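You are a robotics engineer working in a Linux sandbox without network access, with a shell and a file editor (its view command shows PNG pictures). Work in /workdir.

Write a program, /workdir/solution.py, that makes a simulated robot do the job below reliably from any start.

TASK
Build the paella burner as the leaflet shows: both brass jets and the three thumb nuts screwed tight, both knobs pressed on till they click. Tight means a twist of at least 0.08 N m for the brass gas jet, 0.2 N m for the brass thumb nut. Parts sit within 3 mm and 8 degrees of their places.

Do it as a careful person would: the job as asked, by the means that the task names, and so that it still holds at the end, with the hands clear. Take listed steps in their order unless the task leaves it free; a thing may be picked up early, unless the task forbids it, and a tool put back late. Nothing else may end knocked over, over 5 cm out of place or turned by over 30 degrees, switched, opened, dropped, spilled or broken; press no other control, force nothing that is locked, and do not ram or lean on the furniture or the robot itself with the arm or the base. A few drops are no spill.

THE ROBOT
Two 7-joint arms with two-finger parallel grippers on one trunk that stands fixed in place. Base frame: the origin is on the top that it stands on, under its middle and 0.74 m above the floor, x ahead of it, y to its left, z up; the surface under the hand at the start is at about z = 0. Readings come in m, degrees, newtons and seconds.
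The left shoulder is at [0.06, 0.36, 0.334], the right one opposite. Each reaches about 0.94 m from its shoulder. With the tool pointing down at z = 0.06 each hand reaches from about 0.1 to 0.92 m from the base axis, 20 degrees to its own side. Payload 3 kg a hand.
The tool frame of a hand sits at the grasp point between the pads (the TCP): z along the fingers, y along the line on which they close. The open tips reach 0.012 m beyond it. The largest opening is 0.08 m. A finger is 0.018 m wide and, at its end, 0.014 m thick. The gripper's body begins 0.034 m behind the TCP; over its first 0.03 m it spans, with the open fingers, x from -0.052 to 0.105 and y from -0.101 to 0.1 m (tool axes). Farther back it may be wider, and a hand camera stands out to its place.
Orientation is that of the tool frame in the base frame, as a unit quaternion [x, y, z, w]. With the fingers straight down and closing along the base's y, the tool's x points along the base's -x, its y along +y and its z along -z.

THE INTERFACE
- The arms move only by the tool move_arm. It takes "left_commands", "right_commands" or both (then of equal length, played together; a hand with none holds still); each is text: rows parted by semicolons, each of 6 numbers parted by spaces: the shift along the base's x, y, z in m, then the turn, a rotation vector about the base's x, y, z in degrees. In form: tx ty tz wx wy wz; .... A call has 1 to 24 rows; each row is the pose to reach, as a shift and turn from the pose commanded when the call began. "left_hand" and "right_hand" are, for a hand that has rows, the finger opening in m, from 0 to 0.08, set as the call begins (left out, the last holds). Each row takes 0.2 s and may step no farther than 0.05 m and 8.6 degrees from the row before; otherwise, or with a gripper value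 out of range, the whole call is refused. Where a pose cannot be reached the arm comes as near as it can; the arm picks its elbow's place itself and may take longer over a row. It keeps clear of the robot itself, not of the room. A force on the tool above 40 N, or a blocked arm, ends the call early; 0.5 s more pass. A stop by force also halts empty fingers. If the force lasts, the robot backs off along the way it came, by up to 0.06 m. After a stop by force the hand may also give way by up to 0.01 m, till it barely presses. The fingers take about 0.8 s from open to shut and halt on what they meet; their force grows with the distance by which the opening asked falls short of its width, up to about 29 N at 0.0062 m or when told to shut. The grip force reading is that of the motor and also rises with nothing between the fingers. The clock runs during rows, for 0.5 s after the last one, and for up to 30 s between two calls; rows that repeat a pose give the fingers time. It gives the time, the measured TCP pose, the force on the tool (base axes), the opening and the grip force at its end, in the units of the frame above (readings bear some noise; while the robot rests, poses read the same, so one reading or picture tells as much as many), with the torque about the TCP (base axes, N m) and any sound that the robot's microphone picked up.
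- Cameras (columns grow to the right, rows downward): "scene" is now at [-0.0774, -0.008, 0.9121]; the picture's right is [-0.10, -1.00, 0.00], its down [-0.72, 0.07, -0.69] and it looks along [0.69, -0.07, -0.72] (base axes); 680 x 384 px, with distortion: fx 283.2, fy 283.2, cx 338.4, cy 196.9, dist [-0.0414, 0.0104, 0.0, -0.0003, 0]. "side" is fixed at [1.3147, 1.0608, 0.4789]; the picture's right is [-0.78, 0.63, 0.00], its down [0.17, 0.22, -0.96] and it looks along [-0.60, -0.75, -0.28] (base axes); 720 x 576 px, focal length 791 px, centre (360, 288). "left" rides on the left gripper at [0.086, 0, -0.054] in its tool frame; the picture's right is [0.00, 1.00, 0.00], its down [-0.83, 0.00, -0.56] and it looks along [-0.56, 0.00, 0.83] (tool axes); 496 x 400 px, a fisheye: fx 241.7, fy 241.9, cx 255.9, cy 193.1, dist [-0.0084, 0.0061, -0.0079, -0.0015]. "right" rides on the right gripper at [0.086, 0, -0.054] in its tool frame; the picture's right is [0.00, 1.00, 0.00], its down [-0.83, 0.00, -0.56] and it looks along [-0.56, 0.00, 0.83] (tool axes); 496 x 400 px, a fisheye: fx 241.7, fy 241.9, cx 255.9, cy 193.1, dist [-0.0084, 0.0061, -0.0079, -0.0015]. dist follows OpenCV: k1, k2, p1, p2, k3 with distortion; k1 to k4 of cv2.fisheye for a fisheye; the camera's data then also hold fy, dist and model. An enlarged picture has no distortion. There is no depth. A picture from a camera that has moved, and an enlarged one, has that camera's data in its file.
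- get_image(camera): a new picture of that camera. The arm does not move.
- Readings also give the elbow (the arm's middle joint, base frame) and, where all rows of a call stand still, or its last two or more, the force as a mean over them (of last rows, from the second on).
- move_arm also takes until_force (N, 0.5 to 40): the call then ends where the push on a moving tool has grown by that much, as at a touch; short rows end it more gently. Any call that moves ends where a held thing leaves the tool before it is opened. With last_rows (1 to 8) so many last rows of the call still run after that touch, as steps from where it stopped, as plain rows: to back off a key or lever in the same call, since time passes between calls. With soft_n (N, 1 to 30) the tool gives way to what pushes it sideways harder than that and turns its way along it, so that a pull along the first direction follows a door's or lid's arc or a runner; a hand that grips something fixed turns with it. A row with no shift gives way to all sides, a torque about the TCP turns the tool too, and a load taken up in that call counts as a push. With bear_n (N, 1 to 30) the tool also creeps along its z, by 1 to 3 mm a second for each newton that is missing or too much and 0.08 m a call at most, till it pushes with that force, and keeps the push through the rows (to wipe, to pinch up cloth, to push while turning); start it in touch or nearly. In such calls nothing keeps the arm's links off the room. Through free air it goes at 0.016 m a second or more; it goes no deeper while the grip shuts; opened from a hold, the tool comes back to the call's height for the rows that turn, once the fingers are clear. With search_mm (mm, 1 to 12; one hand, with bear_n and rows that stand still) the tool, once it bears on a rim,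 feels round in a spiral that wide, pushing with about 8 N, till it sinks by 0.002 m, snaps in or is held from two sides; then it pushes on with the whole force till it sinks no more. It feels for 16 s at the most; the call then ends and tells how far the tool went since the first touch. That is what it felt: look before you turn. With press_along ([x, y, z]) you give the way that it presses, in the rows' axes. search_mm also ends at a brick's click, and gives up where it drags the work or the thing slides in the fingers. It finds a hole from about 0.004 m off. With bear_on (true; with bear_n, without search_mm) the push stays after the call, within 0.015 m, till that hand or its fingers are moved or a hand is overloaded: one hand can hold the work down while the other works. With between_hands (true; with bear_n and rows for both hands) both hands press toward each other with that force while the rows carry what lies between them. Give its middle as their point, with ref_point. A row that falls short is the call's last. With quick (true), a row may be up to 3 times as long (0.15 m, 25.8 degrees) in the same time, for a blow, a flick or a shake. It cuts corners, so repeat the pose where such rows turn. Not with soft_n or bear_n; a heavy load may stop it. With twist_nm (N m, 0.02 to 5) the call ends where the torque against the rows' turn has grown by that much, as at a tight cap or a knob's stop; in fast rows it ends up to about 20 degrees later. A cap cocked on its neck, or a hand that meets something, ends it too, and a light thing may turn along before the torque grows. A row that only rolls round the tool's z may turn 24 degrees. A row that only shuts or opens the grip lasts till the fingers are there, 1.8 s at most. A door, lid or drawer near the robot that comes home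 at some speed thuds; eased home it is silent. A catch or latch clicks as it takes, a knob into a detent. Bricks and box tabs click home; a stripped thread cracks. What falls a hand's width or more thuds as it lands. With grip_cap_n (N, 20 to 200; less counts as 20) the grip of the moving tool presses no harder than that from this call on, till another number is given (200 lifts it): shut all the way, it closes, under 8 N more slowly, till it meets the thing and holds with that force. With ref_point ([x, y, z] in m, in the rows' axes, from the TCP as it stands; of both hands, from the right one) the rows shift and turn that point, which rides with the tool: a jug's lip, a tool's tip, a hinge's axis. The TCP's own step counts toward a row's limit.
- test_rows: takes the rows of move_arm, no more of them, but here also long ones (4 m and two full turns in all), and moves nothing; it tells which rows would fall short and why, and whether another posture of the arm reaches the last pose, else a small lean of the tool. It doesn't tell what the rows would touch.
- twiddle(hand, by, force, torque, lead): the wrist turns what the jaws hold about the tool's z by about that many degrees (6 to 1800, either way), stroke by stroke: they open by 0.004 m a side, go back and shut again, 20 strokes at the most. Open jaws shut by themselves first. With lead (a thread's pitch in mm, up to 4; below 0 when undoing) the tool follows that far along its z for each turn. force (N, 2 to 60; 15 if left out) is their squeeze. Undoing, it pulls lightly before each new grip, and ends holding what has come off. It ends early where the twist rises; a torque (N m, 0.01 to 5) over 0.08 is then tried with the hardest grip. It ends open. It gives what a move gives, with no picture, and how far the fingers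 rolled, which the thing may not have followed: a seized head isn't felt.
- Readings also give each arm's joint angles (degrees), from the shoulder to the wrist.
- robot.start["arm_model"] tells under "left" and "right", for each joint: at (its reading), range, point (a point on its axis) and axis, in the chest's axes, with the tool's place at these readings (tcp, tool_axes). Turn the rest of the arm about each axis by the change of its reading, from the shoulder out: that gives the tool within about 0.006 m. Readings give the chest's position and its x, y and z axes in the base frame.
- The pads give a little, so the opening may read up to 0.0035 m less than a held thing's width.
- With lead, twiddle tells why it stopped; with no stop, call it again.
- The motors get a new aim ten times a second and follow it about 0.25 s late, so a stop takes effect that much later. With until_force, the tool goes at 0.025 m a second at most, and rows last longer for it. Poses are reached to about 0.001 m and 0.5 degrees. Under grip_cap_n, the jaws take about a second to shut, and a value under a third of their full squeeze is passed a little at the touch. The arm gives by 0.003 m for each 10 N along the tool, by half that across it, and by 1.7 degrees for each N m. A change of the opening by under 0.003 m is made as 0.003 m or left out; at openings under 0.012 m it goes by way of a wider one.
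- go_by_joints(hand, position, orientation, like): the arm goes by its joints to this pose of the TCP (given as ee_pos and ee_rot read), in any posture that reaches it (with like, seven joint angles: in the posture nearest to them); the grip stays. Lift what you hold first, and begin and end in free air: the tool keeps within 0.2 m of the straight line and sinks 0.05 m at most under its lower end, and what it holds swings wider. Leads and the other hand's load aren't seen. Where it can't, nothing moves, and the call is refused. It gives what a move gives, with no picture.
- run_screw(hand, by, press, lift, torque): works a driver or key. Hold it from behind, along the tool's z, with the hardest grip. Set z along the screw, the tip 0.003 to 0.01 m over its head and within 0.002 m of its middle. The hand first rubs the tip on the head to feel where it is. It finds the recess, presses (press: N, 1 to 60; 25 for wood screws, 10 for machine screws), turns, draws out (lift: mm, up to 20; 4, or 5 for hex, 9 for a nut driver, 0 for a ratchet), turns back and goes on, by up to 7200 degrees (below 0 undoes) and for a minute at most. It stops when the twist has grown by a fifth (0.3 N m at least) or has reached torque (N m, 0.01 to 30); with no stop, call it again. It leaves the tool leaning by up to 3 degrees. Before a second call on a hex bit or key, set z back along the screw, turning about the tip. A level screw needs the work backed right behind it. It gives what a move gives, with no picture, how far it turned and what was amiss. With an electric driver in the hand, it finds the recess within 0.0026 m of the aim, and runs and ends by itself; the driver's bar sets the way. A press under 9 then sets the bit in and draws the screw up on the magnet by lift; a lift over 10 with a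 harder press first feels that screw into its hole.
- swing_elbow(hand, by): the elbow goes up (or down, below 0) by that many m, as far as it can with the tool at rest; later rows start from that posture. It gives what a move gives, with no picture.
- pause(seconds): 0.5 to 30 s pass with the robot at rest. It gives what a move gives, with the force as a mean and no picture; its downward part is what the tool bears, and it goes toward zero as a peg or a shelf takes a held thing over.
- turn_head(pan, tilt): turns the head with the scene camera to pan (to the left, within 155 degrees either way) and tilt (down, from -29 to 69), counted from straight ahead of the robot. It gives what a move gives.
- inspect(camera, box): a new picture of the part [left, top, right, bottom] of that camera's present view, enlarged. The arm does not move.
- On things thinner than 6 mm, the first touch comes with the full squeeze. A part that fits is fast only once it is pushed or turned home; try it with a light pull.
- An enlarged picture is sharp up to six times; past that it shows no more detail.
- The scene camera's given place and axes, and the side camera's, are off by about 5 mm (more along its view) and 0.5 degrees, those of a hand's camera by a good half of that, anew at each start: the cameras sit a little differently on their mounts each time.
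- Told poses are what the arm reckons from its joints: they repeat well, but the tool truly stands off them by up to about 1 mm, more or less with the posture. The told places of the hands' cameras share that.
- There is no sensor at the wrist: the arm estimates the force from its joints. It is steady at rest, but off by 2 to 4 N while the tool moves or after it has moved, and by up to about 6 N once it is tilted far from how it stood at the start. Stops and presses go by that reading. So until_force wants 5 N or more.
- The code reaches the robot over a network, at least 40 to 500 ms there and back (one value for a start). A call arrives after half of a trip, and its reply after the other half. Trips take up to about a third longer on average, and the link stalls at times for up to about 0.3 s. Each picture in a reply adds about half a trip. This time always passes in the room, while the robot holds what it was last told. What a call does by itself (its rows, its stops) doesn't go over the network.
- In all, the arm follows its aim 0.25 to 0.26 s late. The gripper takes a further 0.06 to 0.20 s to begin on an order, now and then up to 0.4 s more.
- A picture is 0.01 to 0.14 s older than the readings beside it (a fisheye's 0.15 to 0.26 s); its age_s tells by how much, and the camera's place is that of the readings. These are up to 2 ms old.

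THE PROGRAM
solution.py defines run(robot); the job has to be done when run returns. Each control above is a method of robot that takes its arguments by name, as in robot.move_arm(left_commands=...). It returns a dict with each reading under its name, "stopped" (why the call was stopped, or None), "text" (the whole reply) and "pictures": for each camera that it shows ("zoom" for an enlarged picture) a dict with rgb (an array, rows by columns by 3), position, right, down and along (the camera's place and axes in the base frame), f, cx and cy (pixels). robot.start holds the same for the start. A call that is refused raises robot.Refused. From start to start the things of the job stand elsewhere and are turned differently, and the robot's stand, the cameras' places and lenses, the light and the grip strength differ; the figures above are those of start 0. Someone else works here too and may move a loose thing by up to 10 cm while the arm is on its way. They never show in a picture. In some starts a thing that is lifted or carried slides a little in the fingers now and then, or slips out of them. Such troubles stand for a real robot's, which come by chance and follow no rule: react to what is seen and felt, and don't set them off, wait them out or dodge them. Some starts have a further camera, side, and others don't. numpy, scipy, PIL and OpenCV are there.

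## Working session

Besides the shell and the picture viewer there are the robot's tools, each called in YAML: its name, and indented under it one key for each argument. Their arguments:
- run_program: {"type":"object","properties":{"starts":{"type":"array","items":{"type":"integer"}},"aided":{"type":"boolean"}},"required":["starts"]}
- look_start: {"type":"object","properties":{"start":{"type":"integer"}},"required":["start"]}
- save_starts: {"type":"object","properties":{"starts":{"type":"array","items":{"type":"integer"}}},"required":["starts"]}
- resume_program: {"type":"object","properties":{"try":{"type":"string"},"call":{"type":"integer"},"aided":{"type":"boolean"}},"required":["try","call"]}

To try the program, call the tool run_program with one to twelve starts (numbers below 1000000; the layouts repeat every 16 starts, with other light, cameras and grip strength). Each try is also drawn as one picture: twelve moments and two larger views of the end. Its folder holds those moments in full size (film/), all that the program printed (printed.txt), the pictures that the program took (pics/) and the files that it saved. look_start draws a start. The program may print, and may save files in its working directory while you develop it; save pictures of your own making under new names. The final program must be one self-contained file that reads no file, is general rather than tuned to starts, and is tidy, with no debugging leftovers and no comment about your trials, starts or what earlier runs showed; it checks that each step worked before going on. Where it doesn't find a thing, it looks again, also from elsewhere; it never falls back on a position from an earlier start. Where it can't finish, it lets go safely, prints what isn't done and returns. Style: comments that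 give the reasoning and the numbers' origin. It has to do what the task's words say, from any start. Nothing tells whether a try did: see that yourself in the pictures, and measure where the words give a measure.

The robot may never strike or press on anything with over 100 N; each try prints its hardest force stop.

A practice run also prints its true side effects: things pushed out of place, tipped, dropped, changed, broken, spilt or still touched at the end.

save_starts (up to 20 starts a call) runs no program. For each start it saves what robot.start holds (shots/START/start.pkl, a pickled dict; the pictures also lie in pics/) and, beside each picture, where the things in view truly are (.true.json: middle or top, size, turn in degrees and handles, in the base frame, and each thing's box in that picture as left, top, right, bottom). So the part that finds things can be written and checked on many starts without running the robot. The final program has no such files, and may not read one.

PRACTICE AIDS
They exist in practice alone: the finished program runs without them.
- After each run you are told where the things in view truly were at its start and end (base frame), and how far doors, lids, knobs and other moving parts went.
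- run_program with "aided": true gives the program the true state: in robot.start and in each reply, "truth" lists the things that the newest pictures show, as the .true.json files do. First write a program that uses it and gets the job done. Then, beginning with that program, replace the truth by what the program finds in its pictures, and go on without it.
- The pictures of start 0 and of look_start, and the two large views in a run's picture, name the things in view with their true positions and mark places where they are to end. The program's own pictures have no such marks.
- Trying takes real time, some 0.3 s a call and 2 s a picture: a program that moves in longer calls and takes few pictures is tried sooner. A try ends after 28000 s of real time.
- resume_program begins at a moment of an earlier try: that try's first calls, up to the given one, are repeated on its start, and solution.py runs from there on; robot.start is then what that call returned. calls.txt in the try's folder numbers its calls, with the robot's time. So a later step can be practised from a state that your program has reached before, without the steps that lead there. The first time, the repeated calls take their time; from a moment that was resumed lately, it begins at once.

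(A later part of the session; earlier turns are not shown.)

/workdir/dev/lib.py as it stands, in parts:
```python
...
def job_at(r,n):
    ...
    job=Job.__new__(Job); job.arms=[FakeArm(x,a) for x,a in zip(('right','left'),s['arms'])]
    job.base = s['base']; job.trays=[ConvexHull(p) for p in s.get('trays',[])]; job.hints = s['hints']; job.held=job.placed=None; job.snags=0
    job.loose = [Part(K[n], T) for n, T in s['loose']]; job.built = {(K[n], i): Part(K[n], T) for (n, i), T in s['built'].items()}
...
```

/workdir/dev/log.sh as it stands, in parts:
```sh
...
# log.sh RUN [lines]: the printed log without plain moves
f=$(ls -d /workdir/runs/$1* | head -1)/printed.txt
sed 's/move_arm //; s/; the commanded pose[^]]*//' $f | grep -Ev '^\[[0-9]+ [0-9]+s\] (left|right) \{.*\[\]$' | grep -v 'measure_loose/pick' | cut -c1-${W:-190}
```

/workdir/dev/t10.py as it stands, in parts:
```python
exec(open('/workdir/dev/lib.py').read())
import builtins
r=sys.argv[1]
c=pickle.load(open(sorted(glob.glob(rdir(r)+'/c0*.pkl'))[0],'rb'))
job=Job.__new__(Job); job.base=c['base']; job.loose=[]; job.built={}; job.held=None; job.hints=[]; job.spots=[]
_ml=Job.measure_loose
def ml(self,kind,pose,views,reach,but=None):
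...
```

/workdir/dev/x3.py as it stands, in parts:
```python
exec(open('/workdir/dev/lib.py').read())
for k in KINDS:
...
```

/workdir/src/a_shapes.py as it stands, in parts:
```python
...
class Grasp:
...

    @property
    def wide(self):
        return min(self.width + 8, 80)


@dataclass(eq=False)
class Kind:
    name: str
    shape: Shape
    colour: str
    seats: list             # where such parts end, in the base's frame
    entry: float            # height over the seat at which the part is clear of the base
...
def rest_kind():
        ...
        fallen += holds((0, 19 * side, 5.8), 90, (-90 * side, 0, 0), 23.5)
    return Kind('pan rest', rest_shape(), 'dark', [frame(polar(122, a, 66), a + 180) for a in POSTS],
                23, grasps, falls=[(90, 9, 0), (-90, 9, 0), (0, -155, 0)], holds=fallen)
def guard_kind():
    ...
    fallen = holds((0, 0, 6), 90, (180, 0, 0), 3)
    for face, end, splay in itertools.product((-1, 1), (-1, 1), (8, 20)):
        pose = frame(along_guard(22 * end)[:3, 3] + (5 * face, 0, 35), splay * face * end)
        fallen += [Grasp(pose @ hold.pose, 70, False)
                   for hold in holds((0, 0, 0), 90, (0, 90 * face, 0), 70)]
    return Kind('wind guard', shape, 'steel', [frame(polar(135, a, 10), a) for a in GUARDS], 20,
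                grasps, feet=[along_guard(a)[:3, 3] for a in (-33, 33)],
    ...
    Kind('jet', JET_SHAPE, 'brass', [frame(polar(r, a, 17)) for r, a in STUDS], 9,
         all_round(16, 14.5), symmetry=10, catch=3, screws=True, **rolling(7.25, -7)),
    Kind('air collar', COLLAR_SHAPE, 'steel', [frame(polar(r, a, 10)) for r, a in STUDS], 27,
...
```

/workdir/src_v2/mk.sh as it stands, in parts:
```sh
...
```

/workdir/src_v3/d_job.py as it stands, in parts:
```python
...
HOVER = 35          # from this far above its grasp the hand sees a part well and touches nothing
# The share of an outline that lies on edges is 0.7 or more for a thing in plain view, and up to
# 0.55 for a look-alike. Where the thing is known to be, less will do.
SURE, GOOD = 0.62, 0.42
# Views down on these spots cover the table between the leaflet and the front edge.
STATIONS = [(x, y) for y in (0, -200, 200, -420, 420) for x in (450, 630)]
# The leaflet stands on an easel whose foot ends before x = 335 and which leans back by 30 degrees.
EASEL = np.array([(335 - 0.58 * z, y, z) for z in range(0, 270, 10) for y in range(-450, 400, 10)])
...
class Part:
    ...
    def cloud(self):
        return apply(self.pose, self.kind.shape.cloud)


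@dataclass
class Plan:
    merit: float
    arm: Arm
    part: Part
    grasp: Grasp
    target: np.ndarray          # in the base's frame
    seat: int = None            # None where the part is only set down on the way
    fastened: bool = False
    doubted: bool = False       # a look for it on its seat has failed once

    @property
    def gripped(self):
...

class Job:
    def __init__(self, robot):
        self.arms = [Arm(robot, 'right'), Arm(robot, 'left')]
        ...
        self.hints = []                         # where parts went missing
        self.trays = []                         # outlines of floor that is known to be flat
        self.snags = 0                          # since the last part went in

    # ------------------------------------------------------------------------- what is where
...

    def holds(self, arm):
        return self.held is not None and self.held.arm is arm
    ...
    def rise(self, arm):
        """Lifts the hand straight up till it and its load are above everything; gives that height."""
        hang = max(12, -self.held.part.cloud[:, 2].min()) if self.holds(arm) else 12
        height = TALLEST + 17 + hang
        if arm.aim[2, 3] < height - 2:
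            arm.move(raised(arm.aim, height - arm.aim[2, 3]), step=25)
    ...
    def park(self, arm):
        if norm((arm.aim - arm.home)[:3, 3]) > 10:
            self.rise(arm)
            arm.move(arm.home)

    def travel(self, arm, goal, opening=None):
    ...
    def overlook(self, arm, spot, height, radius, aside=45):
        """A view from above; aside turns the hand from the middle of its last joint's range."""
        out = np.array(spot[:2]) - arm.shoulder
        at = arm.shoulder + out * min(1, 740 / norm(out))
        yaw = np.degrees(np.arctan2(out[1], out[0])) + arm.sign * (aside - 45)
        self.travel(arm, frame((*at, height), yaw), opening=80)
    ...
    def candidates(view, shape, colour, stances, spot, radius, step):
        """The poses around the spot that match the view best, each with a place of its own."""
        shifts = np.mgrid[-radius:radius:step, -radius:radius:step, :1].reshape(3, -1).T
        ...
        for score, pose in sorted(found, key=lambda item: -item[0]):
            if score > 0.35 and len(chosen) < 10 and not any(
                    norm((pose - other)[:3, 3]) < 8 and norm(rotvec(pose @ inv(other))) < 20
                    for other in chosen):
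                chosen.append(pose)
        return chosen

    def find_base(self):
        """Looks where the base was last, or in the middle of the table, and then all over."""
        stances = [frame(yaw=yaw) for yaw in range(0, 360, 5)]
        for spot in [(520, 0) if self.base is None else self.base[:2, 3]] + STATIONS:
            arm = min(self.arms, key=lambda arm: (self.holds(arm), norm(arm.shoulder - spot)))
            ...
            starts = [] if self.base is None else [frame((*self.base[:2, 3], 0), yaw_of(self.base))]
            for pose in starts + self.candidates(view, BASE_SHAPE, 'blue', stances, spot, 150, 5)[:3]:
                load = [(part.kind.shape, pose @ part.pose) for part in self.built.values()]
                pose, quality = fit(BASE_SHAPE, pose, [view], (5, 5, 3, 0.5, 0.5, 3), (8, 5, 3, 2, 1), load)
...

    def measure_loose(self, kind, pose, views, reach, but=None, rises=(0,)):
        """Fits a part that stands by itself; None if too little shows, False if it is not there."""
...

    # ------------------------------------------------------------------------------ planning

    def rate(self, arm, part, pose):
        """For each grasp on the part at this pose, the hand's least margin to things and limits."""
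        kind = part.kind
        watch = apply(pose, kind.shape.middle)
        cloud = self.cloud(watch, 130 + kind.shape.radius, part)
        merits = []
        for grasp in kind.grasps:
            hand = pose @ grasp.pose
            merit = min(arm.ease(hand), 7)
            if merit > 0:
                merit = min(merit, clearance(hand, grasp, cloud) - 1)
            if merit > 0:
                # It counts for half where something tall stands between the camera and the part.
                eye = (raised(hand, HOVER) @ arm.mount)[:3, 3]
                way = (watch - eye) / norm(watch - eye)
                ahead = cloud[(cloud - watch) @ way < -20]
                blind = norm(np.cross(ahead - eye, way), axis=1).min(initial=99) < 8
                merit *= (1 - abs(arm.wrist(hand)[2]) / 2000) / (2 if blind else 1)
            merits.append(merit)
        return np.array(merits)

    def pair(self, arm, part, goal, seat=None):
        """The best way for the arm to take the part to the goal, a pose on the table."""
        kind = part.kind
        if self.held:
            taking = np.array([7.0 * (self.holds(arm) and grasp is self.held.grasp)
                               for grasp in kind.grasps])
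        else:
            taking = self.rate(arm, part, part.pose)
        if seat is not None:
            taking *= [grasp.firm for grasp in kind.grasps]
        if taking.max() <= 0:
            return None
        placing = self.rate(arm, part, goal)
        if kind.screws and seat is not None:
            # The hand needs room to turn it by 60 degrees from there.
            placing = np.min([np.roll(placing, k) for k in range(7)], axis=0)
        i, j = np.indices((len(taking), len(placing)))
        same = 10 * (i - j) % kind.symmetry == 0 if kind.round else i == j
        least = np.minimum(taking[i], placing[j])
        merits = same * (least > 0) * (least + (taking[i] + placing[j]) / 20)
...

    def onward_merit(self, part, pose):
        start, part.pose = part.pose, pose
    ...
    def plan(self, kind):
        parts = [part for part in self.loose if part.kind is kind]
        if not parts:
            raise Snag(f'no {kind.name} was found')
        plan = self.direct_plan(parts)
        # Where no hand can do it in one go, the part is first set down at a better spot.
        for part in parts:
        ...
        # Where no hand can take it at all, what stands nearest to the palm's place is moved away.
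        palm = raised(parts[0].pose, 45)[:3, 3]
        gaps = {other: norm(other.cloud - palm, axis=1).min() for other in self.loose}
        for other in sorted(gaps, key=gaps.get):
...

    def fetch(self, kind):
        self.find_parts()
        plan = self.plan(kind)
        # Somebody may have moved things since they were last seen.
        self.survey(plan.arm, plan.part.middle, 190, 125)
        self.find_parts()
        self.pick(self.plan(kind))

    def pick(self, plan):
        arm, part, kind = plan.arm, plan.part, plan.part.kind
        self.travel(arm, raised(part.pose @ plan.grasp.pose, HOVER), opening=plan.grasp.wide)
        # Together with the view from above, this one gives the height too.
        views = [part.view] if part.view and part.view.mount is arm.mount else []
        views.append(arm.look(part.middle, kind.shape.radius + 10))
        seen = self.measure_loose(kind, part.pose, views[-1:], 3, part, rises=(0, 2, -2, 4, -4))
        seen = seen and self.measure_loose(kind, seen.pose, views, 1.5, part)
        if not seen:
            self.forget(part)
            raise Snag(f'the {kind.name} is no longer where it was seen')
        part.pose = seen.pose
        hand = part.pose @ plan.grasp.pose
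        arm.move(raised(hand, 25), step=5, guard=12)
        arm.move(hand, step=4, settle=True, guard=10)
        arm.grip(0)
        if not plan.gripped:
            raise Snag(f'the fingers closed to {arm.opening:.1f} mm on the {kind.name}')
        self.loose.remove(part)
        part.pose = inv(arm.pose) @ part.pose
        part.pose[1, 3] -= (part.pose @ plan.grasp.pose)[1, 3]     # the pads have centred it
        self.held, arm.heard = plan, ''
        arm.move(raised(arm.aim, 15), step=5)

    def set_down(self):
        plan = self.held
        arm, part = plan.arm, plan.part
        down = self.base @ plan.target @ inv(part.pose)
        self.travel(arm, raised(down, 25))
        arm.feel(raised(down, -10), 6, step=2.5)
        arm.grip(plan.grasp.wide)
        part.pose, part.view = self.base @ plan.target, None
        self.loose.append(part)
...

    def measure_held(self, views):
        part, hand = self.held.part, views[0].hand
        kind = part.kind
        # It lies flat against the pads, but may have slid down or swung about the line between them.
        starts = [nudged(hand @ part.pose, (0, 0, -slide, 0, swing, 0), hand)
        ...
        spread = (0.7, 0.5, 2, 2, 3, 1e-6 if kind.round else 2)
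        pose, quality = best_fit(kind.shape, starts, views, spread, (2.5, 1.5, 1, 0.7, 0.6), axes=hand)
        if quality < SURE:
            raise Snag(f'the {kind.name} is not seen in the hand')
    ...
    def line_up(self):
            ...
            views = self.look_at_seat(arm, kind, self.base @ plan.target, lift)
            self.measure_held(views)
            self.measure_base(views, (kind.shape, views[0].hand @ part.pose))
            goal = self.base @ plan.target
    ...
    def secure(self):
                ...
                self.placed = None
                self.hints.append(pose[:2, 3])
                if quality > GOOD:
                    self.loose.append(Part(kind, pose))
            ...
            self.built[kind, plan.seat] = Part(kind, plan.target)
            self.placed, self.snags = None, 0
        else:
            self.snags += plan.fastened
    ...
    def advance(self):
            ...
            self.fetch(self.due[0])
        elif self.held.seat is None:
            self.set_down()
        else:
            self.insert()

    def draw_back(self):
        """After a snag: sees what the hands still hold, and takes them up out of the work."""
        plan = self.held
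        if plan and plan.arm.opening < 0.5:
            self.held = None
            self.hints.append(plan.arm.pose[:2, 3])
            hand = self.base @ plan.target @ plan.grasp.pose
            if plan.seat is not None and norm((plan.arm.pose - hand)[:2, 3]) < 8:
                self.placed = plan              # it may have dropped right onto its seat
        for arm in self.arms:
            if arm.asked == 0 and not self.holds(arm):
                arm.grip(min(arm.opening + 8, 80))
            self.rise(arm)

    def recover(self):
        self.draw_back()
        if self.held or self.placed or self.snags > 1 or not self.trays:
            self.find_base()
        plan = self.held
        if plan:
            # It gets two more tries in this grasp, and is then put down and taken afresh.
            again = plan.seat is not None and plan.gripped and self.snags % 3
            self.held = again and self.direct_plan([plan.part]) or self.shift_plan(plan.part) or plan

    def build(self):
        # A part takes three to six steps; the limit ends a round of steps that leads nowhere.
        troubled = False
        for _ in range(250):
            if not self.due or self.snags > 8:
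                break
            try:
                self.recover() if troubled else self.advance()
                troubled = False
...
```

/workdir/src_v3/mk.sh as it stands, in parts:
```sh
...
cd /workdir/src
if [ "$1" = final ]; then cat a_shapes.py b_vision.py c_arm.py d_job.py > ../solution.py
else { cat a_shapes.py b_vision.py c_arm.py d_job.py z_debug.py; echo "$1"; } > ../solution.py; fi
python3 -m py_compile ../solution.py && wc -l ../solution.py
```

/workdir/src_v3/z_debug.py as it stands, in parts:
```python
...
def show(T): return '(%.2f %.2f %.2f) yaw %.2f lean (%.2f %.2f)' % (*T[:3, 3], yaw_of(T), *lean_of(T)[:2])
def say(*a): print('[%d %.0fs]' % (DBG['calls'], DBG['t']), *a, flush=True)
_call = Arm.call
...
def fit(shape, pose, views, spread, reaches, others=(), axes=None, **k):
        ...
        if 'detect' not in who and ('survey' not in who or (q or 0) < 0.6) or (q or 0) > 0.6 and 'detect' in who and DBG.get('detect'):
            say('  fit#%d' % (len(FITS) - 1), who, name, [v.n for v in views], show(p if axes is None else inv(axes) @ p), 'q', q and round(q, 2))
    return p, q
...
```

```bash
cd /workdir/src; python3 - <<'E'
def sub(path, old, new):
    s=open(path).read()
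    assert s.count(old)==1, (path, s.count(old), old[:70])
    open(path,'w').write(s.replace(old,new))
def between(path, start, end, new):
    s=open(path).read()
    assert s.count(start)==1 and s.count(end)==1, (start, s.count(start), end, s.count(end))
    open(path,'w').write(s[:s.index(start)]+new+s[s.index(end):])
A='a_shapes.py'
sub(A,'rolling(7.25, -7)','rolling(7.25, -3)')
sub(A,'''    for face, end, splay in itertools.product((-1, 1), (-1, 1), (8, 20)):
        pose = frame(along_guard(22 * end)[:3, 3] + (5 * face, 0, 35), splay * face * end)
''','''    for (face, angle), end, splay in itertools.product(((1, 18), (-1, 22)), (-1, 1), (8, 20)):
        pose = frame(along_guard(angle * end)[:3, 3] + (5 * face, 0, 35), splay * face * end)
''')
D='d_job.py'
between(D,'# Views down on these spots','# The leaflet stands on an easel','''# The base stands in the middle of the table, which is 1110 wide and begins, beyond the leaflet,
# at x = 345. Views down on these spots, whose y counts from the base, cover it.
STATIONS = np.array([(x, y) for y in (0, -200, 200, -400, 400) for x in (450, 630)])
# Where the hands meet: in easy reach of both, and so high that a level palm clears everything.
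MEETING = (520, 0, 270)
''')
sub(D,'''        return apply(self.pose, self.kind.shape.cloud)

''','''        return apply(self.pose, self.kind.shape.cloud)

    @property
    def stance(self):
        return max(self.kind.stances, key=lambda stance: stance[2, :3] @ self.pose[2, :3])

    @property
    def fallen(self):
        return self.stance is not self.kind.stances[0]

    @property
    def grasps(self):
        return self.kind.holds if self.fallen else self.kind.grasps

''')
sub(D,'''    fastened: bool = False
''','''    onward: Grasp = None        # by which the other hand is to take a fallen part over
    fastened: bool = False
''')
sub(D,'''class Job:
''','''def meeting(arm, hold, grasp):
    """The part's pose at which the two hands on it lean alike, each toward its own side."""
    first, second = hold.pose[:3, 2], grasp.pose[:3, 2]
    side = arm.sign * (first - second) / norm(first - second)
    up = first + second - 0.01 * arm.sign * hold.pose[:3, 1]    # the last is for opposed hands
    ahead = np.cross(side, up) / norm(np.cross(side, up))
    pose = frame(MEETING)
    pose[:3, :3] = ahead, side, np.cross(ahead, side)
    return pose @ frame(-hold.pose[:3, 3])


def shy(kind, grasp):
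    """Where a hand takes a part over. A round one is short, so it gets less of it than usual."""
    return backed(grasp.pose, 4 * kind.round)


class Job:
''')
sub(D,'''        self.trays = []                         # outlines of floor that is known to be flat
        self.snags = 0                          # since the last part went in
''','''        self.swept = False                      # all the table was seen since one went missing
        self.trays = []                         # outlines of floor that is known to be flat
        self.snags = 0                          # since the last part went in
        self.bumps = []                         # where a hand was when it came to one of them
''')
sub(D,'''    def holds(self, arm):''','''    @property
    def lacking(self):
        """The kinds with parts at unknown places, the large first: they hide and mimic the small."""
        return sorted(filter(self.missing, KINDS), key=lambda kind: -kind.shape.radius)

    @property
    def centre(self):
        """The y of the table's middle."""
        return 0 if self.base is None else self.base[1, 3]

    def holds(self, arm):''')
sub(D,'''        hang = max(12, -self.held.part.cloud[:, 2].min()) if self.holds(arm) else 12
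        height = TALLEST + 17 + hang
''','''        load = self.held.part.cloud if self.holds(arm) else np.zeros((1, 3))
        height = TALLEST + 17 + max(12, -(load @ arm.aim[2, :3]).min())
''')
sub(D,'''        if norm((arm.aim - arm.home)[:3, 3]) > 10:
            self.rise(arm)
            arm.move(arm.home)
''','''        """Takes the hand out of the other's way, but not beyond the table: other things stand there."""
        y = arm.shoulder[1] if self.base is None else self.centre + 500 * arm.sign
        # Any nearer to the shoulder, the elbow would have to swing out.
        home = frame((620, y, 400), -45 * arm.sign)
        if norm((arm.aim - home)[:3, 3]) > 10:
            self.rise(arm)
            arm.move(home)
''')
sub(D,'''        out = np.array(spot[:2]) - arm.shoulder
        at = arm.shoulder + out * min(1, 740 / norm(out))
''','''        out = np.clip(spot[:2], (390, self.centre - 470), (740, self.centre + 470)) - arm.shoulder
        at = arm.shoulder + out * min(1, 740 / norm(out))
''')
sub(D,'''        """The poses around the spot that match the view best, each with a place of its own."""''',
      '''        """The poses around the spot that match the view, the best first and no two alike."""''')
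sub(D,'''            if score > 0.35 and len(chosen) < 10 and not any(
                    norm((pose - other)[:3, 3]) < 8 and norm(rotvec(pose @ inv(other))) < 20
                    for other in chosen):
                chosen.append(pose)
        return chosen
''','''            if score > 0.35 and not any(
                    norm((pose - other)[:3, 3]) < 8 and norm(rotvec(pose @ inv(other))) < 20
                    for other in chosen):
                chosen.append(pose)
                yield pose
''')
sub(D,'''        """Looks where the base was last, or in the middle of the table, and then all over."""''',
      '''        """Looks where the base was last, or straight ahead, and then all around that."""''')
sub(D,'''self.base[:2, 3]] + STATIONS:''','''self.base[:2, 3], *STATIONS[:6]]:''')
sub(D,'''            for pose in starts + self.candidates(view, BASE_SHAPE, 'blue', stances, spot, 150, 5)[:3]:
''','''            found = self.candidates(view, BASE_SHAPE, 'blue', stances, spot, 160, 5)
            for pose in itertools.chain(starts, itertools.islice(found, 3)):
''')
between(D,'    def measure_loose(','    # ------------------------------------------------------------------------------ planning','''    def measure_loose(self, kind, pose, views, reach, but=None, rises=(0,), askew=False):
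        """Fits a part that rests by itself; None if too little shows, False if it is not there."""
        others = self.bodies(but)
        if askew or norm(lean_of(pose)) > 2.5:
            spread = [4, 4, 4, 6, 6, 6]             # it may lean on a tray's rim or on another part
        else:
            pose, spread = frame(pose[:3, 3], yaw_of(pose)), [3, 3, 2, 0.5, 0.5, 3]
        if kind.round:
            spread[5] = 1e-6
        pose, quality = best_fit(kind.rough, [raised(pose, rise) for rise in rises], views, spread,
                                 (reach, reach * 0.6, 1.5), others, axes=pose)
        if quality and kind.key:
            pose = max((pose @ twin for twin in kind.twins), key=lambda twin: views[-1].match(
                kind.key, twin, np.zeros((1, 3)), 1.5, [(kind.rough, twin)])[0])
        pose, quality = fit(kind.shape, pose, views, spread, (1.5, 1, 0.7), others, axes=pose)
        if quality is None:
            return None
        colour = max(view.colour_shares(kind.shape, pose, kind.colour, others)[1] for view in views)
        return Part(kind, pose, views[-1], quality) if quality > GOOD and colour > 0.4 else False

    def vacant(self, shape, pose):
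        """Whether the shape lies on the table, and clear of all that is known."""
        x, y, _ = apply(pose, shape.middle)
        known = cKDTree(self.cloud(pose[:3, 3], 250))
        return (345 < x < 780 and abs(y - self.centre) < 555
                and (known.query(apply(pose, shape.cloud))[0] < 2.5).mean() < 0.1)

    def convincing(self, part, views):
        """Whether a part that was not known shows plainly, in its colour, at a place of its own."""
        kind = part.kind
        shares = [view.colour_shares(kind.shape, part.pose, kind.colour, self.bodies())
                  for view in views]
        # Straight edges are all about, so a part that has them is held to a higher standard.
        return (part.quality > (SURE if kind.round else PLAIN) and self.vacant(kind.rough, part.pose)
                and any(seen > 0.6 and coloured > 0.8 for seen, coloured in shares))

    def detect(self, kind, views, spot, radius):
        """Adds the unknown parts of this kind. Two views also tell how a fallen one lies."""
        thorough, found = len(views) > 1, []
        for k, stance in enumerate(kind.stances if thorough else kind.stances[:1]):
            alike = k == 0 and (kind.round or kind.rough is not kind.shape)
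            turned = [frame((0, 0, TRAY), yaw_of(self.base) + yaw) @ stance
                      for yaw in range(0, 360, 360 if alike else 5)]
            for view in views:
                poses = self.candidates(view, kind.rough, kind.colour, turned, spot, radius, 2.5)
                for pose in itertools.islice((p for p in poses if self.vacant(kind.rough, p)), 10):
                    found.append(self.measure_loose(kind, pose, views, 6 if thorough else 3.5,
                                                    askew=thorough))
        # In doubt, a part stands upright.
        for part in sorted(filter(None, found), key=lambda part: 0.05 * part.fallen - part.quality):
            if self.missing(kind) and self.convincing(part, views):
                self.loose.append(part)

    def miss(self, spot):
        self.hints.append(spot[:2])
        self.swept = False

    def forget(self, part):
        self.loose.remove(part)
        self.miss(part.middle)

    def survey(self, arm, spot, height=220, radius=150, asides=(45,)):
        """Looks down on the spot: checks the known parts there, and seeks the missing ones."""
        views = [self.overlook(arm, spot, height, radius, aside) for aside in asides]
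        for part in list(self.loose):
            showing = [view for view in views if view.shows(part.middle, margin=20)]
            seen = self.measure_loose(part.kind, part.pose, showing, 3, but=part) if showing else None
            if seen:
                part.pose, part.view = seen.pose, seen.view
            elif seen is False:
                self.forget(part)
        for kind in self.lacking:
            self.detect(kind, views, spot, radius * 1.2)

    def find_parts(self, kind):
        """Looks where parts went missing and then all over; again, if none of this kind is left."""
        both, stations = (-90, 45), STATIONS + (0, self.centre)
        hints, self.hints = self.hints, []
        for spot in hints[::-1][:3]:
            if self.lacking:
                self.survey(self.nearer_arm(spot), spot, asides=both)
        for spot in stations:
            if self.lacking and not self.swept:
                self.survey(self.nearer_arm(spot), spot)
        for spot in stations:
            if self.missing(kind) == len(self.open_seats(kind)):
                self.survey(self.nearer_arm(spot), spot, asides=both)
        self.swept = True
        if not self.trays:
            # A tray is convex, so it is flat all over the hull of the parts that lie on it.
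            sides = [[part.cloud[:, :2] for part in self.loose
                      if sign * apply(inv(self.base), part.middle)[1] > 0] for sign in (-1, 1)]
            self.trays = [ConvexHull(np.concatenate(side)) for side in sides if side]

''')
sub(D,'''# The share of an outline that lies on edges is 0.7 or more for a thing in plain view, and up to
# 0.55 for a look-alike. Where the thing is known to be, less will do.
SURE, GOOD = 0.62, 0.42
''','''# The share of an outline that lies on edges is 0.7 or more for a thing in plain view, and up to
# 0.55 for a look-alike. Where the thing is known to be, less will do.
PLAIN, SURE, GOOD = 0.73, 0.62, 0.42
''')
between(D,'    def rate(self','    def onward_merit','''    def rate(self, arm, part, pose):
        """For each grasp on the part at this pose, the hand's least margin to things and limits."""
        kind = part.kind
        watch = apply(pose, kind.shape.middle)
        cloud = self.cloud(watch, 130 + kind.shape.radius, part)
        floor = min(TRAY, apply(pose, kind.shape.corners)[:, 2].min())
        merits = []
        for grasp in part.grasps:
            hand = pose @ grasp.pose
            merit = min(arm.ease(hand), 7, 35 - norm(lean_of(hand)))
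            if merit > 0 and (hand_cloud(grasp.width) @ hand[2, :3]).min() + hand[2, 3] < floor + 1:
                merit = 0
            if merit > 0:
                merit = min(merit, clearance(hand, grasp, cloud) - 1)
            if merit > 0:
                # It counts for half where something tall stands between the camera and the part,
                # and for a third each time that a hand has come to grief there.
                eye = (backed(hand, HOVER) @ arm.mount)[:3, 3]
                way = (watch - eye) / norm(watch - eye)
                ahead = cloud[(cloud - watch) @ way < -20]
                blind = norm(np.cross(ahead - eye, way), axis=1).min(initial=99) < 8
                bumps = sum(norm((bump - hand)[:2, 3]) < 12 and abs(bump[:3, 1] @ hand[:3, 1]) > 0.9
                            for bump in self.bumps)
                merit *= (1 - abs(arm.wrist(hand)[2]) / 2000) / 2 ** blind / 3 ** bumps
            merits.append(merit)
        return np.array(merits)

    def pair(self, arm, part, goal, seat=None):
        """The best way for the arm to take the part to the goal, a pose on the table."""
        kind, grasps = part.kind, part.grasps
        if self.held:
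            taking = np.array([7.0 * (self.holds(arm) and grasp is self.held.grasp)
                               for grasp in grasps])
        else:
            taking = self.rate(arm, part, part.pose)
        if seat is not None:
            taking *= [grasp.firm for grasp in grasps]
        if taking.max() <= 0:
            return None
        placing = self.rate(arm, part, goal)
        if kind.screws and seat is not None:
            # The hand needs room to turn it by 60 degrees from there.
            placing = np.min([np.roll(placing, k) for k in range(7)], axis=0)
        i, j = np.indices((len(taking), len(placing)))
        least = np.minimum(taking[i], placing[j])
        merits = (least > 0) * (least + (taking[i] + placing[j]) / 20)
        if kind.round and not part.fallen:
            merits *= 10 * (i - j) % kind.symmetry == 0
        else:
            merits *= (i == j) * (1 - i // 2 / 20)      # the first grasps are the best balanced
        i, j = np.unravel_index(merits.argmax(), merits.shape)
        if merits[i, j] <= 0:
            return None
        target = inv(self.base) @ goal @ grasps[j].pose @ inv(grasps[i].pose)
        # All else being equal, the hand on the part's own side does it.
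        return Plan(merits[i, j] * (1.15 if arm is self.nearer_arm(part.middle) else 1), arm, part,
                    grasps[i], target, seat)

    def righting_plan(self, part):
        """One hand takes a fallen part as it lies, and the other takes it over by its top."""
        kind, plans = part.kind, []
        for arm, other in (self.arms, self.arms[::-1]):
            for hold, taking in zip(kind.holds, self.rate(arm, part, part.pose)):
                cloud = apply(hold.pose, hand_cloud(hold.width))
                for grasp in kind.grasps if taking > 0 else ():
                    pose = meeting(arm, hold, grasp)
                    room = min(clearance(shy(kind, grasp), grasp, cloud) - 1, 7,
                               arm.ease(pose @ hold.pose) / 3, other.ease(pose @ grasp.pose) / 3)
                    if room > 0:
                        plans.append(Plan(room * taking / 7 * (1 if grasp.firm else 0.7), arm, part,
                                          hold, inv(self.base) @ part.pose, onward=grasp))
        return best_of(plans)

    def direct_plan(self, parts):
        """The best way to bring one of these parts to the first seat in reach, or to right one."""
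        kind = parts[0].kind
        for seat in self.open_seats(kind):
            plan = best_of(self.pair(arm, part, self.base @ kind.seats[seat], seat)
                           for part in parts for arm in self.arms if not part.fallen)
            if plan:
                return plan
        return best_of(self.righting_plan(part) for part in parts if part.fallen)

    def berths(self, part):
        """Free poses for the part, spread over the trays; first those far from things and rims."""
        kind, found, chosen = part.kind, [], []
        around = cKDTree(np.vstack([self.cloud(self.base[:2, 3], 900, part)[:, :2]]
                                   + [bump[:2, 3] for bump in self.bumps]))
        for tray in self.trays:
            (x0, y0), (x1, y1) = tray.min_bound, tray.max_bound
            grid = np.mgrid[x0:x1:10, y0:y1:10].reshape(2, -1).T
            normals, offsets = tray.equations[:, :2], tray.equations[:, 2]
            for yaw in range(0, 360, 360 if kind.round and not part.fallen else 45):
                pose = frame(yaw=yaw_of(self.base) + yaw) @ part.stance
                points = apply(pose, kind.shape.cloud)[:, :2]
                points = points[np.unique(np.round(points / 6), axis=0, return_index=True)[1]]
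                insets = -(grid @ normals.T + (points @ normals.T).max(0) + offsets).max(1)
                # The hull ends at the parts, some way inside the rim: 6 mm more is still flat.
                spots, insets = grid[insets > -6], insets[insets > -6]
                rooms = around.query(spots[:, None] + points)[0].min(1)
                found += [(min(room, 70) + min(inset, 30), yaw, spot, pose)
                          for room, inset, spot in zip(rooms, insets, spots) if room > 8]
        for _, yaw, spot, pose in sorted(found, key=lambda berth: -berth[0]):
            if all(yaw != other or norm(spot - there) > 50 for other, there in chosen):
                chosen.append((yaw, spot))
                yield frame((*spot, TRAY)) @ pose

    def shift_plan(self, part, worth=lambda goal: 7):
        """A good way to set the part down at a berth; worth gives a berth's own merit."""
        best = None
        for goal in self.berths(part):
            plan = best_of(self.pair(arm, part, goal) for arm in self.arms)
            if plan:
                plan.merit = min(plan.merit, worth(goal))
                best = best_of((best, plan)) if plan.merit > 0 else best
            if best and best.merit > 2.5:
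                break
        return best

''')
sub(D,'''        if not parts:
            raise Snag(f'no {kind.name} was found')
''','''        if not parts:
            self.snags += 3                     # another search of the whole table promises little
            raise Snag(f'no {kind.name} was found')
''')
sub(D,'''        palm = raised(parts[0].pose, 45)[:3, 3]
''','''        palm = (*parts[0].middle[:2], TRAY + 45)
''')
between(D,'    def fetch(self','    def set_down(self','''    def fetch(self, kind):
        self.find_parts(kind)
        plan = self.plan(kind)
        # Somebody may have moved things since they were last seen.
        self.survey(plan.arm, plan.part.middle, 190, 125, (-90, 45) if plan.part.fallen else (45,))
        self.find_parts(kind)
        self.pick(self.plan(kind))

    def pick(self, plan):
        arm, part, kind = plan.arm, plan.part, plan.part.kind
        self.travel(arm, backed(part.pose @ plan.grasp.pose, HOVER), opening=plan.grasp.wide)
        # Together with the view from above, this one gives the height too.
        views = [part.view] if part.view and part.view.mount is arm.mount else []
        views.append(arm.look(part.middle, kind.shape.radius + 10))
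        seen = self.measure_loose(kind, part.pose, views[-1:], 3, part, rises=(0, 2, -2, 4, -4))
        seen = seen and self.measure_loose(kind, seen.pose, views, 1.5, part)
        if not seen:
            self.forget(part)
            raise Snag(f'the {kind.name} is no longer where it was seen')
        part.pose = seen.pose
        self.take(plan, part.pose @ plan.grasp.pose, part.pose)
        self.loose.remove(part)
        arm.move(raised(arm.aim, 15), step=5)

    def take(self, plan, hand, pose):
        """Goes straight in to that pose of the hand, and grips the part, which is at the other."""
        arm, part = plan.arm, plan.part
        arm.move(backed(hand, 25), step=5, guard=12)
        arm.move(hand, step=4, settle=True, guard=10)
        arm.grip(0)
        if not plan.gripped:
            raise Snag(f'the fingers closed to {arm.opening:.1f} mm on the {part.kind.name}')
        part.pose = inv(arm.pose) @ pose
        part.pose[1, 3] -= (part.pose @ plan.grasp.pose)[1, 3]     # the pads have centred it
        self.held, arm.heard = plan, ''

    def hand_over(self):
        """Passes a fallen part to the other hand, which then holds it the right way up."""
        old = self.held
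        giver, part, kind, grasp = old.arm, old.part, old.part.kind, old.onward
        taker = self.arms[giver is self.arms[0]]
        self.travel(giver, meeting(giver, old.grasp, grasp) @ old.grasp.pose)
        taker.move(backed(giver.pose @ part.pose @ grasp.pose, 130), opening=grasp.wide)
        views = []
        for distance in (110, HOVER + 10):
            taker.move(backed(giver.pose @ part.pose @ grasp.pose, distance), step=15, settle=True)
            views.append(taker.look(apply(giver.pose, part.middle), kind.shape.radius + 12))
            self.measure_held(views, giver.pose, [(gripper_shape(giver.opening), giver.pose)])
        # If no better place turns up, it is stood up where it lay.
        spot = apply(self.base @ old.target, kind.shape.middle)[:2]
        plan = Plan(0, taker, part, grasp, inv(self.base) @ frame((*spot, TRAY)) @ kind.stances[0])
        pose = giver.pose @ part.pose
        self.take(plan, pose @ shy(kind, grasp), pose)
        self.draw_back()
        if self.held:
            self.held = self.direct_plan([part]) or self.shift_plan(part) or plan

''')
sub(D,'''    def measure_held(self, views):
        part, hand = self.held.part, views[0].hand
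        kind = part.kind
''','''    def measure_held(self, views, hand, others=()):
        part, kind = self.held.part, self.held.part.kind
''')
sub(D,'''        pose, quality = best_fit(kind.shape, starts, views, spread, (2.5, 1.5, 1, 0.7, 0.6), axes=hand)
''','''        pose, quality = best_fit(kind.shape, starts, views, spread, (2.5, 1.5, 1, 0.7, 0.6), others,
                                 axes=hand)
''')
sub(D,"            self.measure_held(views)\n","            self.measure_held(views, views[0].hand)\n")
sub(D,'''                self.hints.append(pose[:2, 3])
''','''                self.miss(pose[:3, 3])
''')
sub(D,'''            self.placed, self.snags = None, 0
''','''            self.placed, self.snags, self.bumps = None, 0, []
''')
sub(D,'''        elif self.held.seat is None:
            self.set_down()
''','''        elif self.held.onward:
            self.hand_over()
        elif self.held.seat is None:
            self.set_down()
''')
between(D,'    def draw_back(self','    def build(self','''    def draw_back(self):
        """Sees what the hands still hold, and takes them out of the work."""
        plan = self.held
        if plan and plan.arm.opening < 0.5:
            self.held = None
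            self.miss(plan.arm.pose[:3, 3])
            hand = self.base @ plan.target @ plan.grasp.pose
            if plan.seat is not None and norm((plan.arm.pose - hand)[:2, 3]) < 8:
                self.placed = plan              # it may have dropped right onto its seat
        for arm in sorted(self.arms, key=self.holds):
            if not self.holds(arm):
                if arm.asked == 0:
                    arm.grip(min(arm.opening + 8, 80))
                if norm(lean_of(arm.aim)) > 15:
                    arm.move(backed(arm.aim, 50), step=10)
            self.rise(arm)

    def recover(self):
        # Low down and away from the base, a hand may have met something that is not known of.
        self.bumps += [arm.pose for arm in self.arms
                       if arm.pose[2, 3] < TALLEST and norm((arm.pose - self.base)[:2, 3]) > 190]
        self.draw_back()
        if self.held or self.placed or self.snags > 1 or not self.trays:
            self.find_base()
        plan = self.held
        # A held part gets two more tries in this grasp, and is then put down and taken afresh.
        again = plan and plan.gripped and self.snags % 3
        if plan and not (again and plan.onward):
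            self.held = (again and plan.seat is not None and self.direct_plan([plan.part])
                         or self.shift_plan(plan.part) or plan)

''')
sub(D,'''        # Low down and away from the base, a hand may have met something that is not known of.
        self.bumps += [arm.pose for arm in self.arms
                       if arm.pose[2, 3] < TALLEST and norm((arm.pose - self.base)[:2, 3]) > 190]
''','''        # Low down and beside the base, a hand may have met something that is not known of.
        self.bumps += [arm.pose for arm in self.arms
                       if arm.pose[2, 3] < TALLEST and abs(arm.pose[1, 3] - self.centre) > 170]
''')

# ---------------- debug hooks
Z='z_debug.py'
sub(Z,"def say(*a): print('[%d %.0fs]' % (DBG['calls'], DBG['t']), *a, flush=True)",
"""import builtins
def print(*a, **k):
    with open('log.txt', 'a') as f: builtins.print(*a, file=f)
    if str(a[0]).startswith(('Trying', 'Not done', 'The ', 'real', 'Trace', '!')): builtins.print('[%d]' % DBG['calls'], *[str(x)[:110] if not str(x).startswith('Trace') else x for x in a])
def say(*a): print('[%d %.0fs]' % (DBG['calls'], DBG['t']), *a)""")
sub(Z,"    except Exception: traceback.print_exc(file=sys.stdout)","    except Exception: print(traceback.format_exc())")
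sub(Z,"say('real time %.0f cpu %.0f views %d' % (time.time() - t0, time.process_time(), DBG['views']))","print('real time %.0f cpu %.0f views %d t %.0f' % (time.time() - t0, time.process_time(), DBG['views'], DBG['t']))")
sub(Z,"grasp=h.part.kind.grasps.index(h.grasp), target=h.target, seat=h.seat, fastened=h.fastened)","grasp=[*h.part.kind.grasps, *h.part.kind.holds].index(h.grasp), target=h.target, seat=h.seat, fastened=h.fastened, onward=h.onward and h.part.kind.grasps.index(h.onward))")
sub(Z,"K[h['part'][0]].grasps[h['grasp']], h['target'], h['seat'], h.get('fastened', False))","[*K[h['part'][0]].grasps, *K[h['part'][0]].holds][h['grasp']], h['target'], h['seat'], None if h.get('onward') is None else K[h['part'][0]].grasps[h['onward']], h.get('fastened', False))")
sub(Z,"job.snags = s.get('snags', 0)","job.snags = s.get('snags', 0); job.swept = not s['hints']")
sub(Z,"""    say('  fit#%d' % i, '(%d of %d)'""","""    if 'detect' not in FITS[i]['who'] and 'survey' not in FITS[i]['who']: say('  fit#%d' % i, '(%d of %d)'""")
sub(Z,"[v.n for v in views], show(p if axes is None else inv(axes) @ p), 'q', round(q, 2))","[v.n for v in views], show(p if sys._getframe(1).f_code.co_name != 'measure_held' else inv(axes) @ p), 'q', round(q, 2))")
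sub(Z,"[v.n for v in views], show(p if axes is None else inv(axes) @ p), 'q', q and round(q, 2))","[v.n for v in views], show(p), 'q', q and round(q, 2))")
sub(Z,"_wrap('calibrate'","""_detect = Job.detect
def detect(self, kind, views, *a):
    n = len(self.loose); t = time.process_time(); _detect(self, kind, views, *a)
    say('  detect', kind.name, [v.n for v in views], '%.0fs' % (time.process_time() - t), ['%s q %.2f%s' % (show(p.pose), p.quality, ' FALLEN' * p.fallen) for p in self.loose[n:]])
Job.detect = detect
_wrap('calibrate'""")
sub(Z,"'merit %.1f' % p.merit,","'merit %.1f' % p.merit, 'onward' if p.onward else '',")
E
sed -i 's#printed.txt#log.txt#; s#^f=\(.*\)$#f=\1; [ -f $f ] || f=${f%log.txt}printed.txt#' ../dev/log.sh
sed -i 's/job.snags=0$/job.snags=0; job.bumps=[]; job.swept=True/' ../dev/lib.py
./mk.sh ""
cat > /workdir/dev/x4.py <<'E'
exec(open('/workdir/dev/lib.py').read())
ims=[]
for r,c,name,vs in (('026_start12',708,'wind guard',(710,712)),('026_start11',439,'pan rest',(442,445))):
    job=job_at(r,c); views=[load(r,n) for n in vs]; n=len(job.loose); t=time.time()
    job.detect(K[name],views,views[0].d['point'],180)
    print(name,[v.d['side'] for v in views],time.time()-t,[(show(p.pose),p.quality,p.fallen,p.cloud[:,2].min()) for p in job.loose[n:]])
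    for p in job.loose[n:]:
        ims+=[draw(v,[(p.kind.shape,p.pose)],1.1) for v in views]
        print([job.rate(a,p,p.pose).round(1) for a in job.arms])
        t=time.time(); pl=job.righting_plan(p)
        if pl: print(time.time()-t,pl.merit,pl.arm.side,p.kind.holds.index(pl.grasp),p.kind.grasps.index(pl.onward),show(p.pose@pl.grasp.pose),'|',show(meeting(pl.arm,pl.grasp,pl.onward)@pl.grasp.pose),'|',show(meeting(pl.arm,pl.grasp,pl.onward)@pl.onward.pose))
sheet(ims,2)
E
python3 /workdir/dev/x4.py
```

```text
1658 ../solution.py
wind guard ['left', 'left'] 55.76363277435303 [('(458.18 160.12 5.41) yaw -171.16 lean (10.22 -83.04)', np.float64(0.7932489451476793), True, np.float64(3.8071557587060187))]
[array([ -61.3,  -61.3, -136.2, -136.2, -125.8, -125.8, -133.3, -133.3, -122.3, -122.3,  -13.3,    0. ,   -7.1,    0. ,   -6.5,   -1. ,   -1. ,   -1. ]), array([ -61.3,  -61.3, -136.2, -136.2, -125.8, -125.8, -133.3, -133.3, -122.3, -122.3,    0. ,    0. ,    0. ,    0. ,   -1. ,  -16.6,   -1. ,  -14.2])]
pan rest ['right', 'right'] 33.00132989883423 [('(699.67 -494.72 21.12) yaw -169.79 lean (-80.47 -29.65)', np.float64(0.8248847926267281), True, np.float64(4.047760084644278))]
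[array([ -63.1,  -63.1, -134.1, -134.1, -134.1, -134.1,  -17.8,    6.8,    6.9,    6.5]), array([-146.6, -146.6, -134.1, -134.1, -134.1, -134.1,  -94.3,  -94.3,  -94.2,  -94.2])]
0.025723695755004883 4.795592042282288 right 8 3 (695.04 -491.73 40.21) yaw -70.14 lean (7.41 -7.96) | (520.00 0.00 270.00) yaw -89.83 lean (45.00 -0.32) | (465.33 36.56 279.30) yaw -90.17 lean (-45.00 -0.32)
```

View /workdir/dev/m.png

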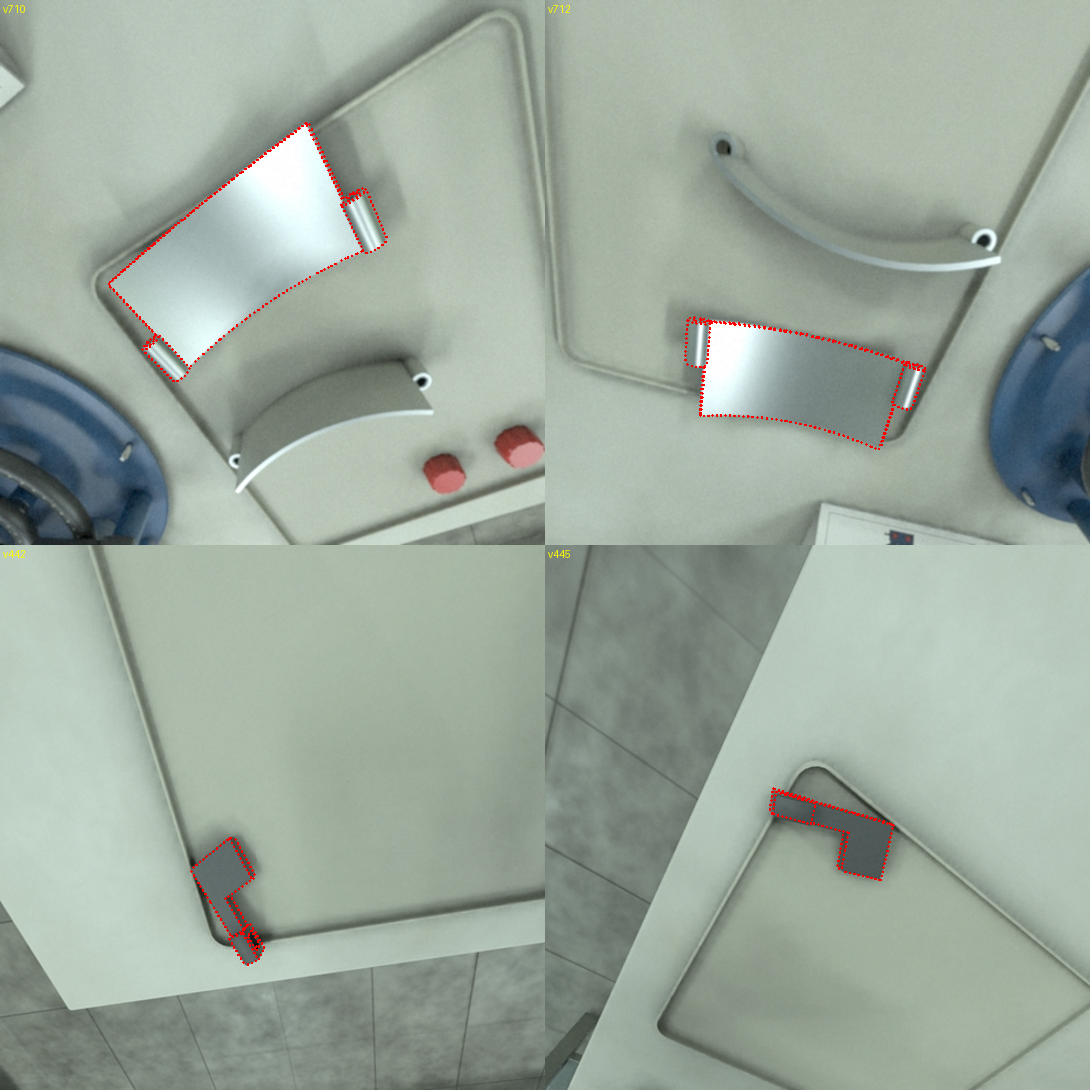

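```bash
cd /workdir/src; python3 - <<'E'
s=open('a_shapes.py').read()
old="itertools.product(((1, 18), (-1, 22)), (-1, 1), (8, 20)):"
assert old in s
s=s.replace("    for (face, angle), end, splay in "+old,"    places = ((1, 12), (1, 18), (-1, 25))       # the face that is up, and the angle along the arc\n    for (face, angle), end, splay in itertools.product(places, (-1, 1), (6, 20)):")
open('a_shapes.py','w').write(s)
E
python3 ../dev/x3.py | sed -n '/wind guard/,/knob/p' | awk 'NR%2==0' | cut -c1-160
./mk.sh "RESUME='/workdir/runs/026_start11/c0439.pkl'
STOP=lambda job: len(job.open_seats(KINDS[4]))==0"; python3 - <<'E'
import pickle
s=pickle.load(open('/workdir/runs/026_start11/c0439.pkl','rb')); print(s['hints'],[n for n,_ in s['loose']],list(s['built']),s['snags'])
E
```

```text
[0. 0. 6.] z [ 0. -0. -1.] cam [-0.  1. -0.] w 3 lean 0 low 52.0 own 0.9 gaps [100 100 100 100 100 100 100 100 100 100]
[  2.05 -28.07  35.  ] z [ 0.99 -0.1   0.  ] cam [-0.1  -0.99  0.  ] w 70 lean 12 low 7.6 own 1.4 gaps [0 0 0 0 0 0 0 0 0 8]
[  2.05 -28.07  35.  ] z [ 0.94 -0.34  0.  ] cam [-0.34 -0.94  0.  ] w 70 lean 22 low 6.2 own 1.4 gaps [0 0 0 0 0 0 0 0 0 8]
[ 2.05 28.07 35.  ] z [0.99 0.1  0.  ] cam [ 0.1  -0.99  0.  ] w 70 lean 12 low 7.6 own 1.4 gaps [0 0 0 0 0 0 8 0 0 0]
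[ 2.05 28.07 35.  ] z [0.94 0.34 0.  ] cam [ 0.34 -0.94  0.  ] w 70 lean 22 low 6.2 own 1.4 gaps [0 0 0 0 0 0 8 0 0 0]
[ -1.61 -41.72  35.  ] z [ 0.99 -0.1   0.  ] cam [-0.1  -0.99  0.  ] w 70 lean 12 low 4.0 own 1.6 gaps [ 0  0  0  0  0  0  0  0  0 10]
[ -1.61 -41.72  35.  ] z [ 0.94 -0.34  0.  ] cam [-0.34 -0.94  0.  ] w 70 lean 22 low 2.6 own 1.8 gaps [ 0  0  0  0  0  8  0  0  0 13]
[-1.61 41.72 35.  ] z [0.99 0.1  0.  ] cam [ 0.1  -0.99  0.  ] w 70 lean 12 low 4.0 own 2.2 gaps [ 0  0  0  0  0  0 10  0  0  0]
[-1.61 41.72 35.  ] z [0.94 0.34 0.  ] cam [ 0.34 -0.94  0.  ] w 70 lean 22 low 2.6 own 1.9 gaps [ 0  0  8  0  0  0 13  0  0  0]
[-17.65 -57.05  35.  ] z [-0.99 -0.1   0.  ] cam [ 0.1  -0.99 -0.  ] w 70 lean 6 low 6.3 own 1.2 gaps [0 0 0 0 2 2 0 0 7 7]
[-17.65 -57.05  35.  ] z [-0.94 -0.34  0.  ] cam [ 0.34 -0.94 -0.  ] w 70 lean 20 low 4.8 own 1.2 gaps [11 11  5  5 16 16  0  0 22 22]
[-17.65  57.05  35.  ] z [-0.99  0.1   0.  ] cam [-0.1  -0.99 -0.  ] w 70 lean 6 low 6.3 own 1.2 gaps [0 0 2 2 0 0 7 7 0 0]
[-17.65  57.05  35.  ] z [-0.94  0.34  0.  ] cam [-0.34 -0.94 -0.  ] w 70 lean 20 low 4.8 own 1.2 gaps [11 11 16 16  5  5 22 22  0  0]
== knob [([1.0, 0.0, 0.0], np.float64(15.9))]
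1660 ../solution.py
[array([ 654.6, -460.2])] ['wind guard', 'wind guard', 'wind guard', 'knob', 'knob', 'thumb nut', 'thumb nut', 'thumb nut'] [('jet', 0), ('jet', 1), ('air collar', 0), ('air collar', 1), ('small ring', 0), ('large ring', 0), ('pan rest', 0), ('pan rest', 1)] 1
```

resume_program:
  try: "026_start11"
  call: 439

```text
start 11: the program ran to its end; ended at 1071 s after 74 calls; force stops 1, the hardest at 40 N; side effects: none; picture: runs/028_start11/film.png
truly, at the start (base frame, m): paella burner base middle [0.525, -0.075, 0.045], turned 90.0 degrees; air collar middle [0.657, -0.36, 0.022], turned 90.0 degrees; small burner ring middle [0.506, -0.386, 0.019], turned -30.0 degrees; air collar middle [0.657, -0.295, 0.022], turned 90.0 degrees; large burner ring middle [0.506, -0.384, 0.019], turned 30.0 degrees; iron pan rest middle [0.58, 0.188, 0.022], turned 92.0 degrees; wind guard middle [0.521, 0.206, 0.039], turned 92.0 degrees; iron pan rest middle [0.575, 0.31, 0.022], turned 92.0 degrees; wind guard middle [0.466, 0.204, 0.039], turned 92.0 degrees; iron pan rest middle [0.64, 0.19, 0.022], turned 92.0 degrees; wind guard middle [0.411, 0.202, 0.039], turned 92.0 degrees; brass gas jet middle [0.657, -0.475, 0.014], turned 90.0 degrees; red gas knob middle [0.636, 0.279, 0.015], turned 92.0 degrees; brass gas jet middle [0.657, -0.42, 0.014], turned 90.0 degrees; red gas knob middle [0.633, 0.341, 0.015], turned 92.0 degrees; brass thumb nut middle [0.519, 0.337, 0.012], turned 92.0 degrees
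truly, at the end (base frame, m): paella burner base middle [0.524, -0.075, 0.045], turned 90.0 degrees; air collar middle [0.532, -0.095, 0.028], turned -172.0 degrees; small burner ring middle [0.499, -0.076, 0.05], turned -30.0 degrees; air collar middle [0.573, -0.031, 0.028], turned 180.0 degrees; large burner ring middle [0.5, -0.073, 0.05], turned 30.0 degrees; iron pan rest middle [0.404, -0.076, 0.083], turned 180.0 degrees; wind guard middle [0.521, 0.206, 0.039], turned 92.0 degrees; iron pan rest middle [0.544, -0.156, 0.083], turned -60.0 degrees; wind guard middle [0.466, 0.204, 0.039], turned 92.0 degrees; iron pan rest middle [0.543, 0.005, 0.083], turned 60.0 degrees; wind guard middle [0.411, 0.202, 0.039], turned 92.0 degrees; brass gas jet middle [0.532, -0.095, 0.027], turned 80.0 degrees; red gas knob middle [0.636, 0.279, 0.015], turned 92.0 degrees; brass gas jet middle [0.573, -0.031, 0.027], turned -120.0 degrees; red gas knob middle [0.633, 0.341, 0.015], turned 92.0 degrees; brass thumb nut middle [0.519, 0.337, 0.012], turned 92.0 degrees
[513] real time 237 cpu 34 views 15 t 1069
```

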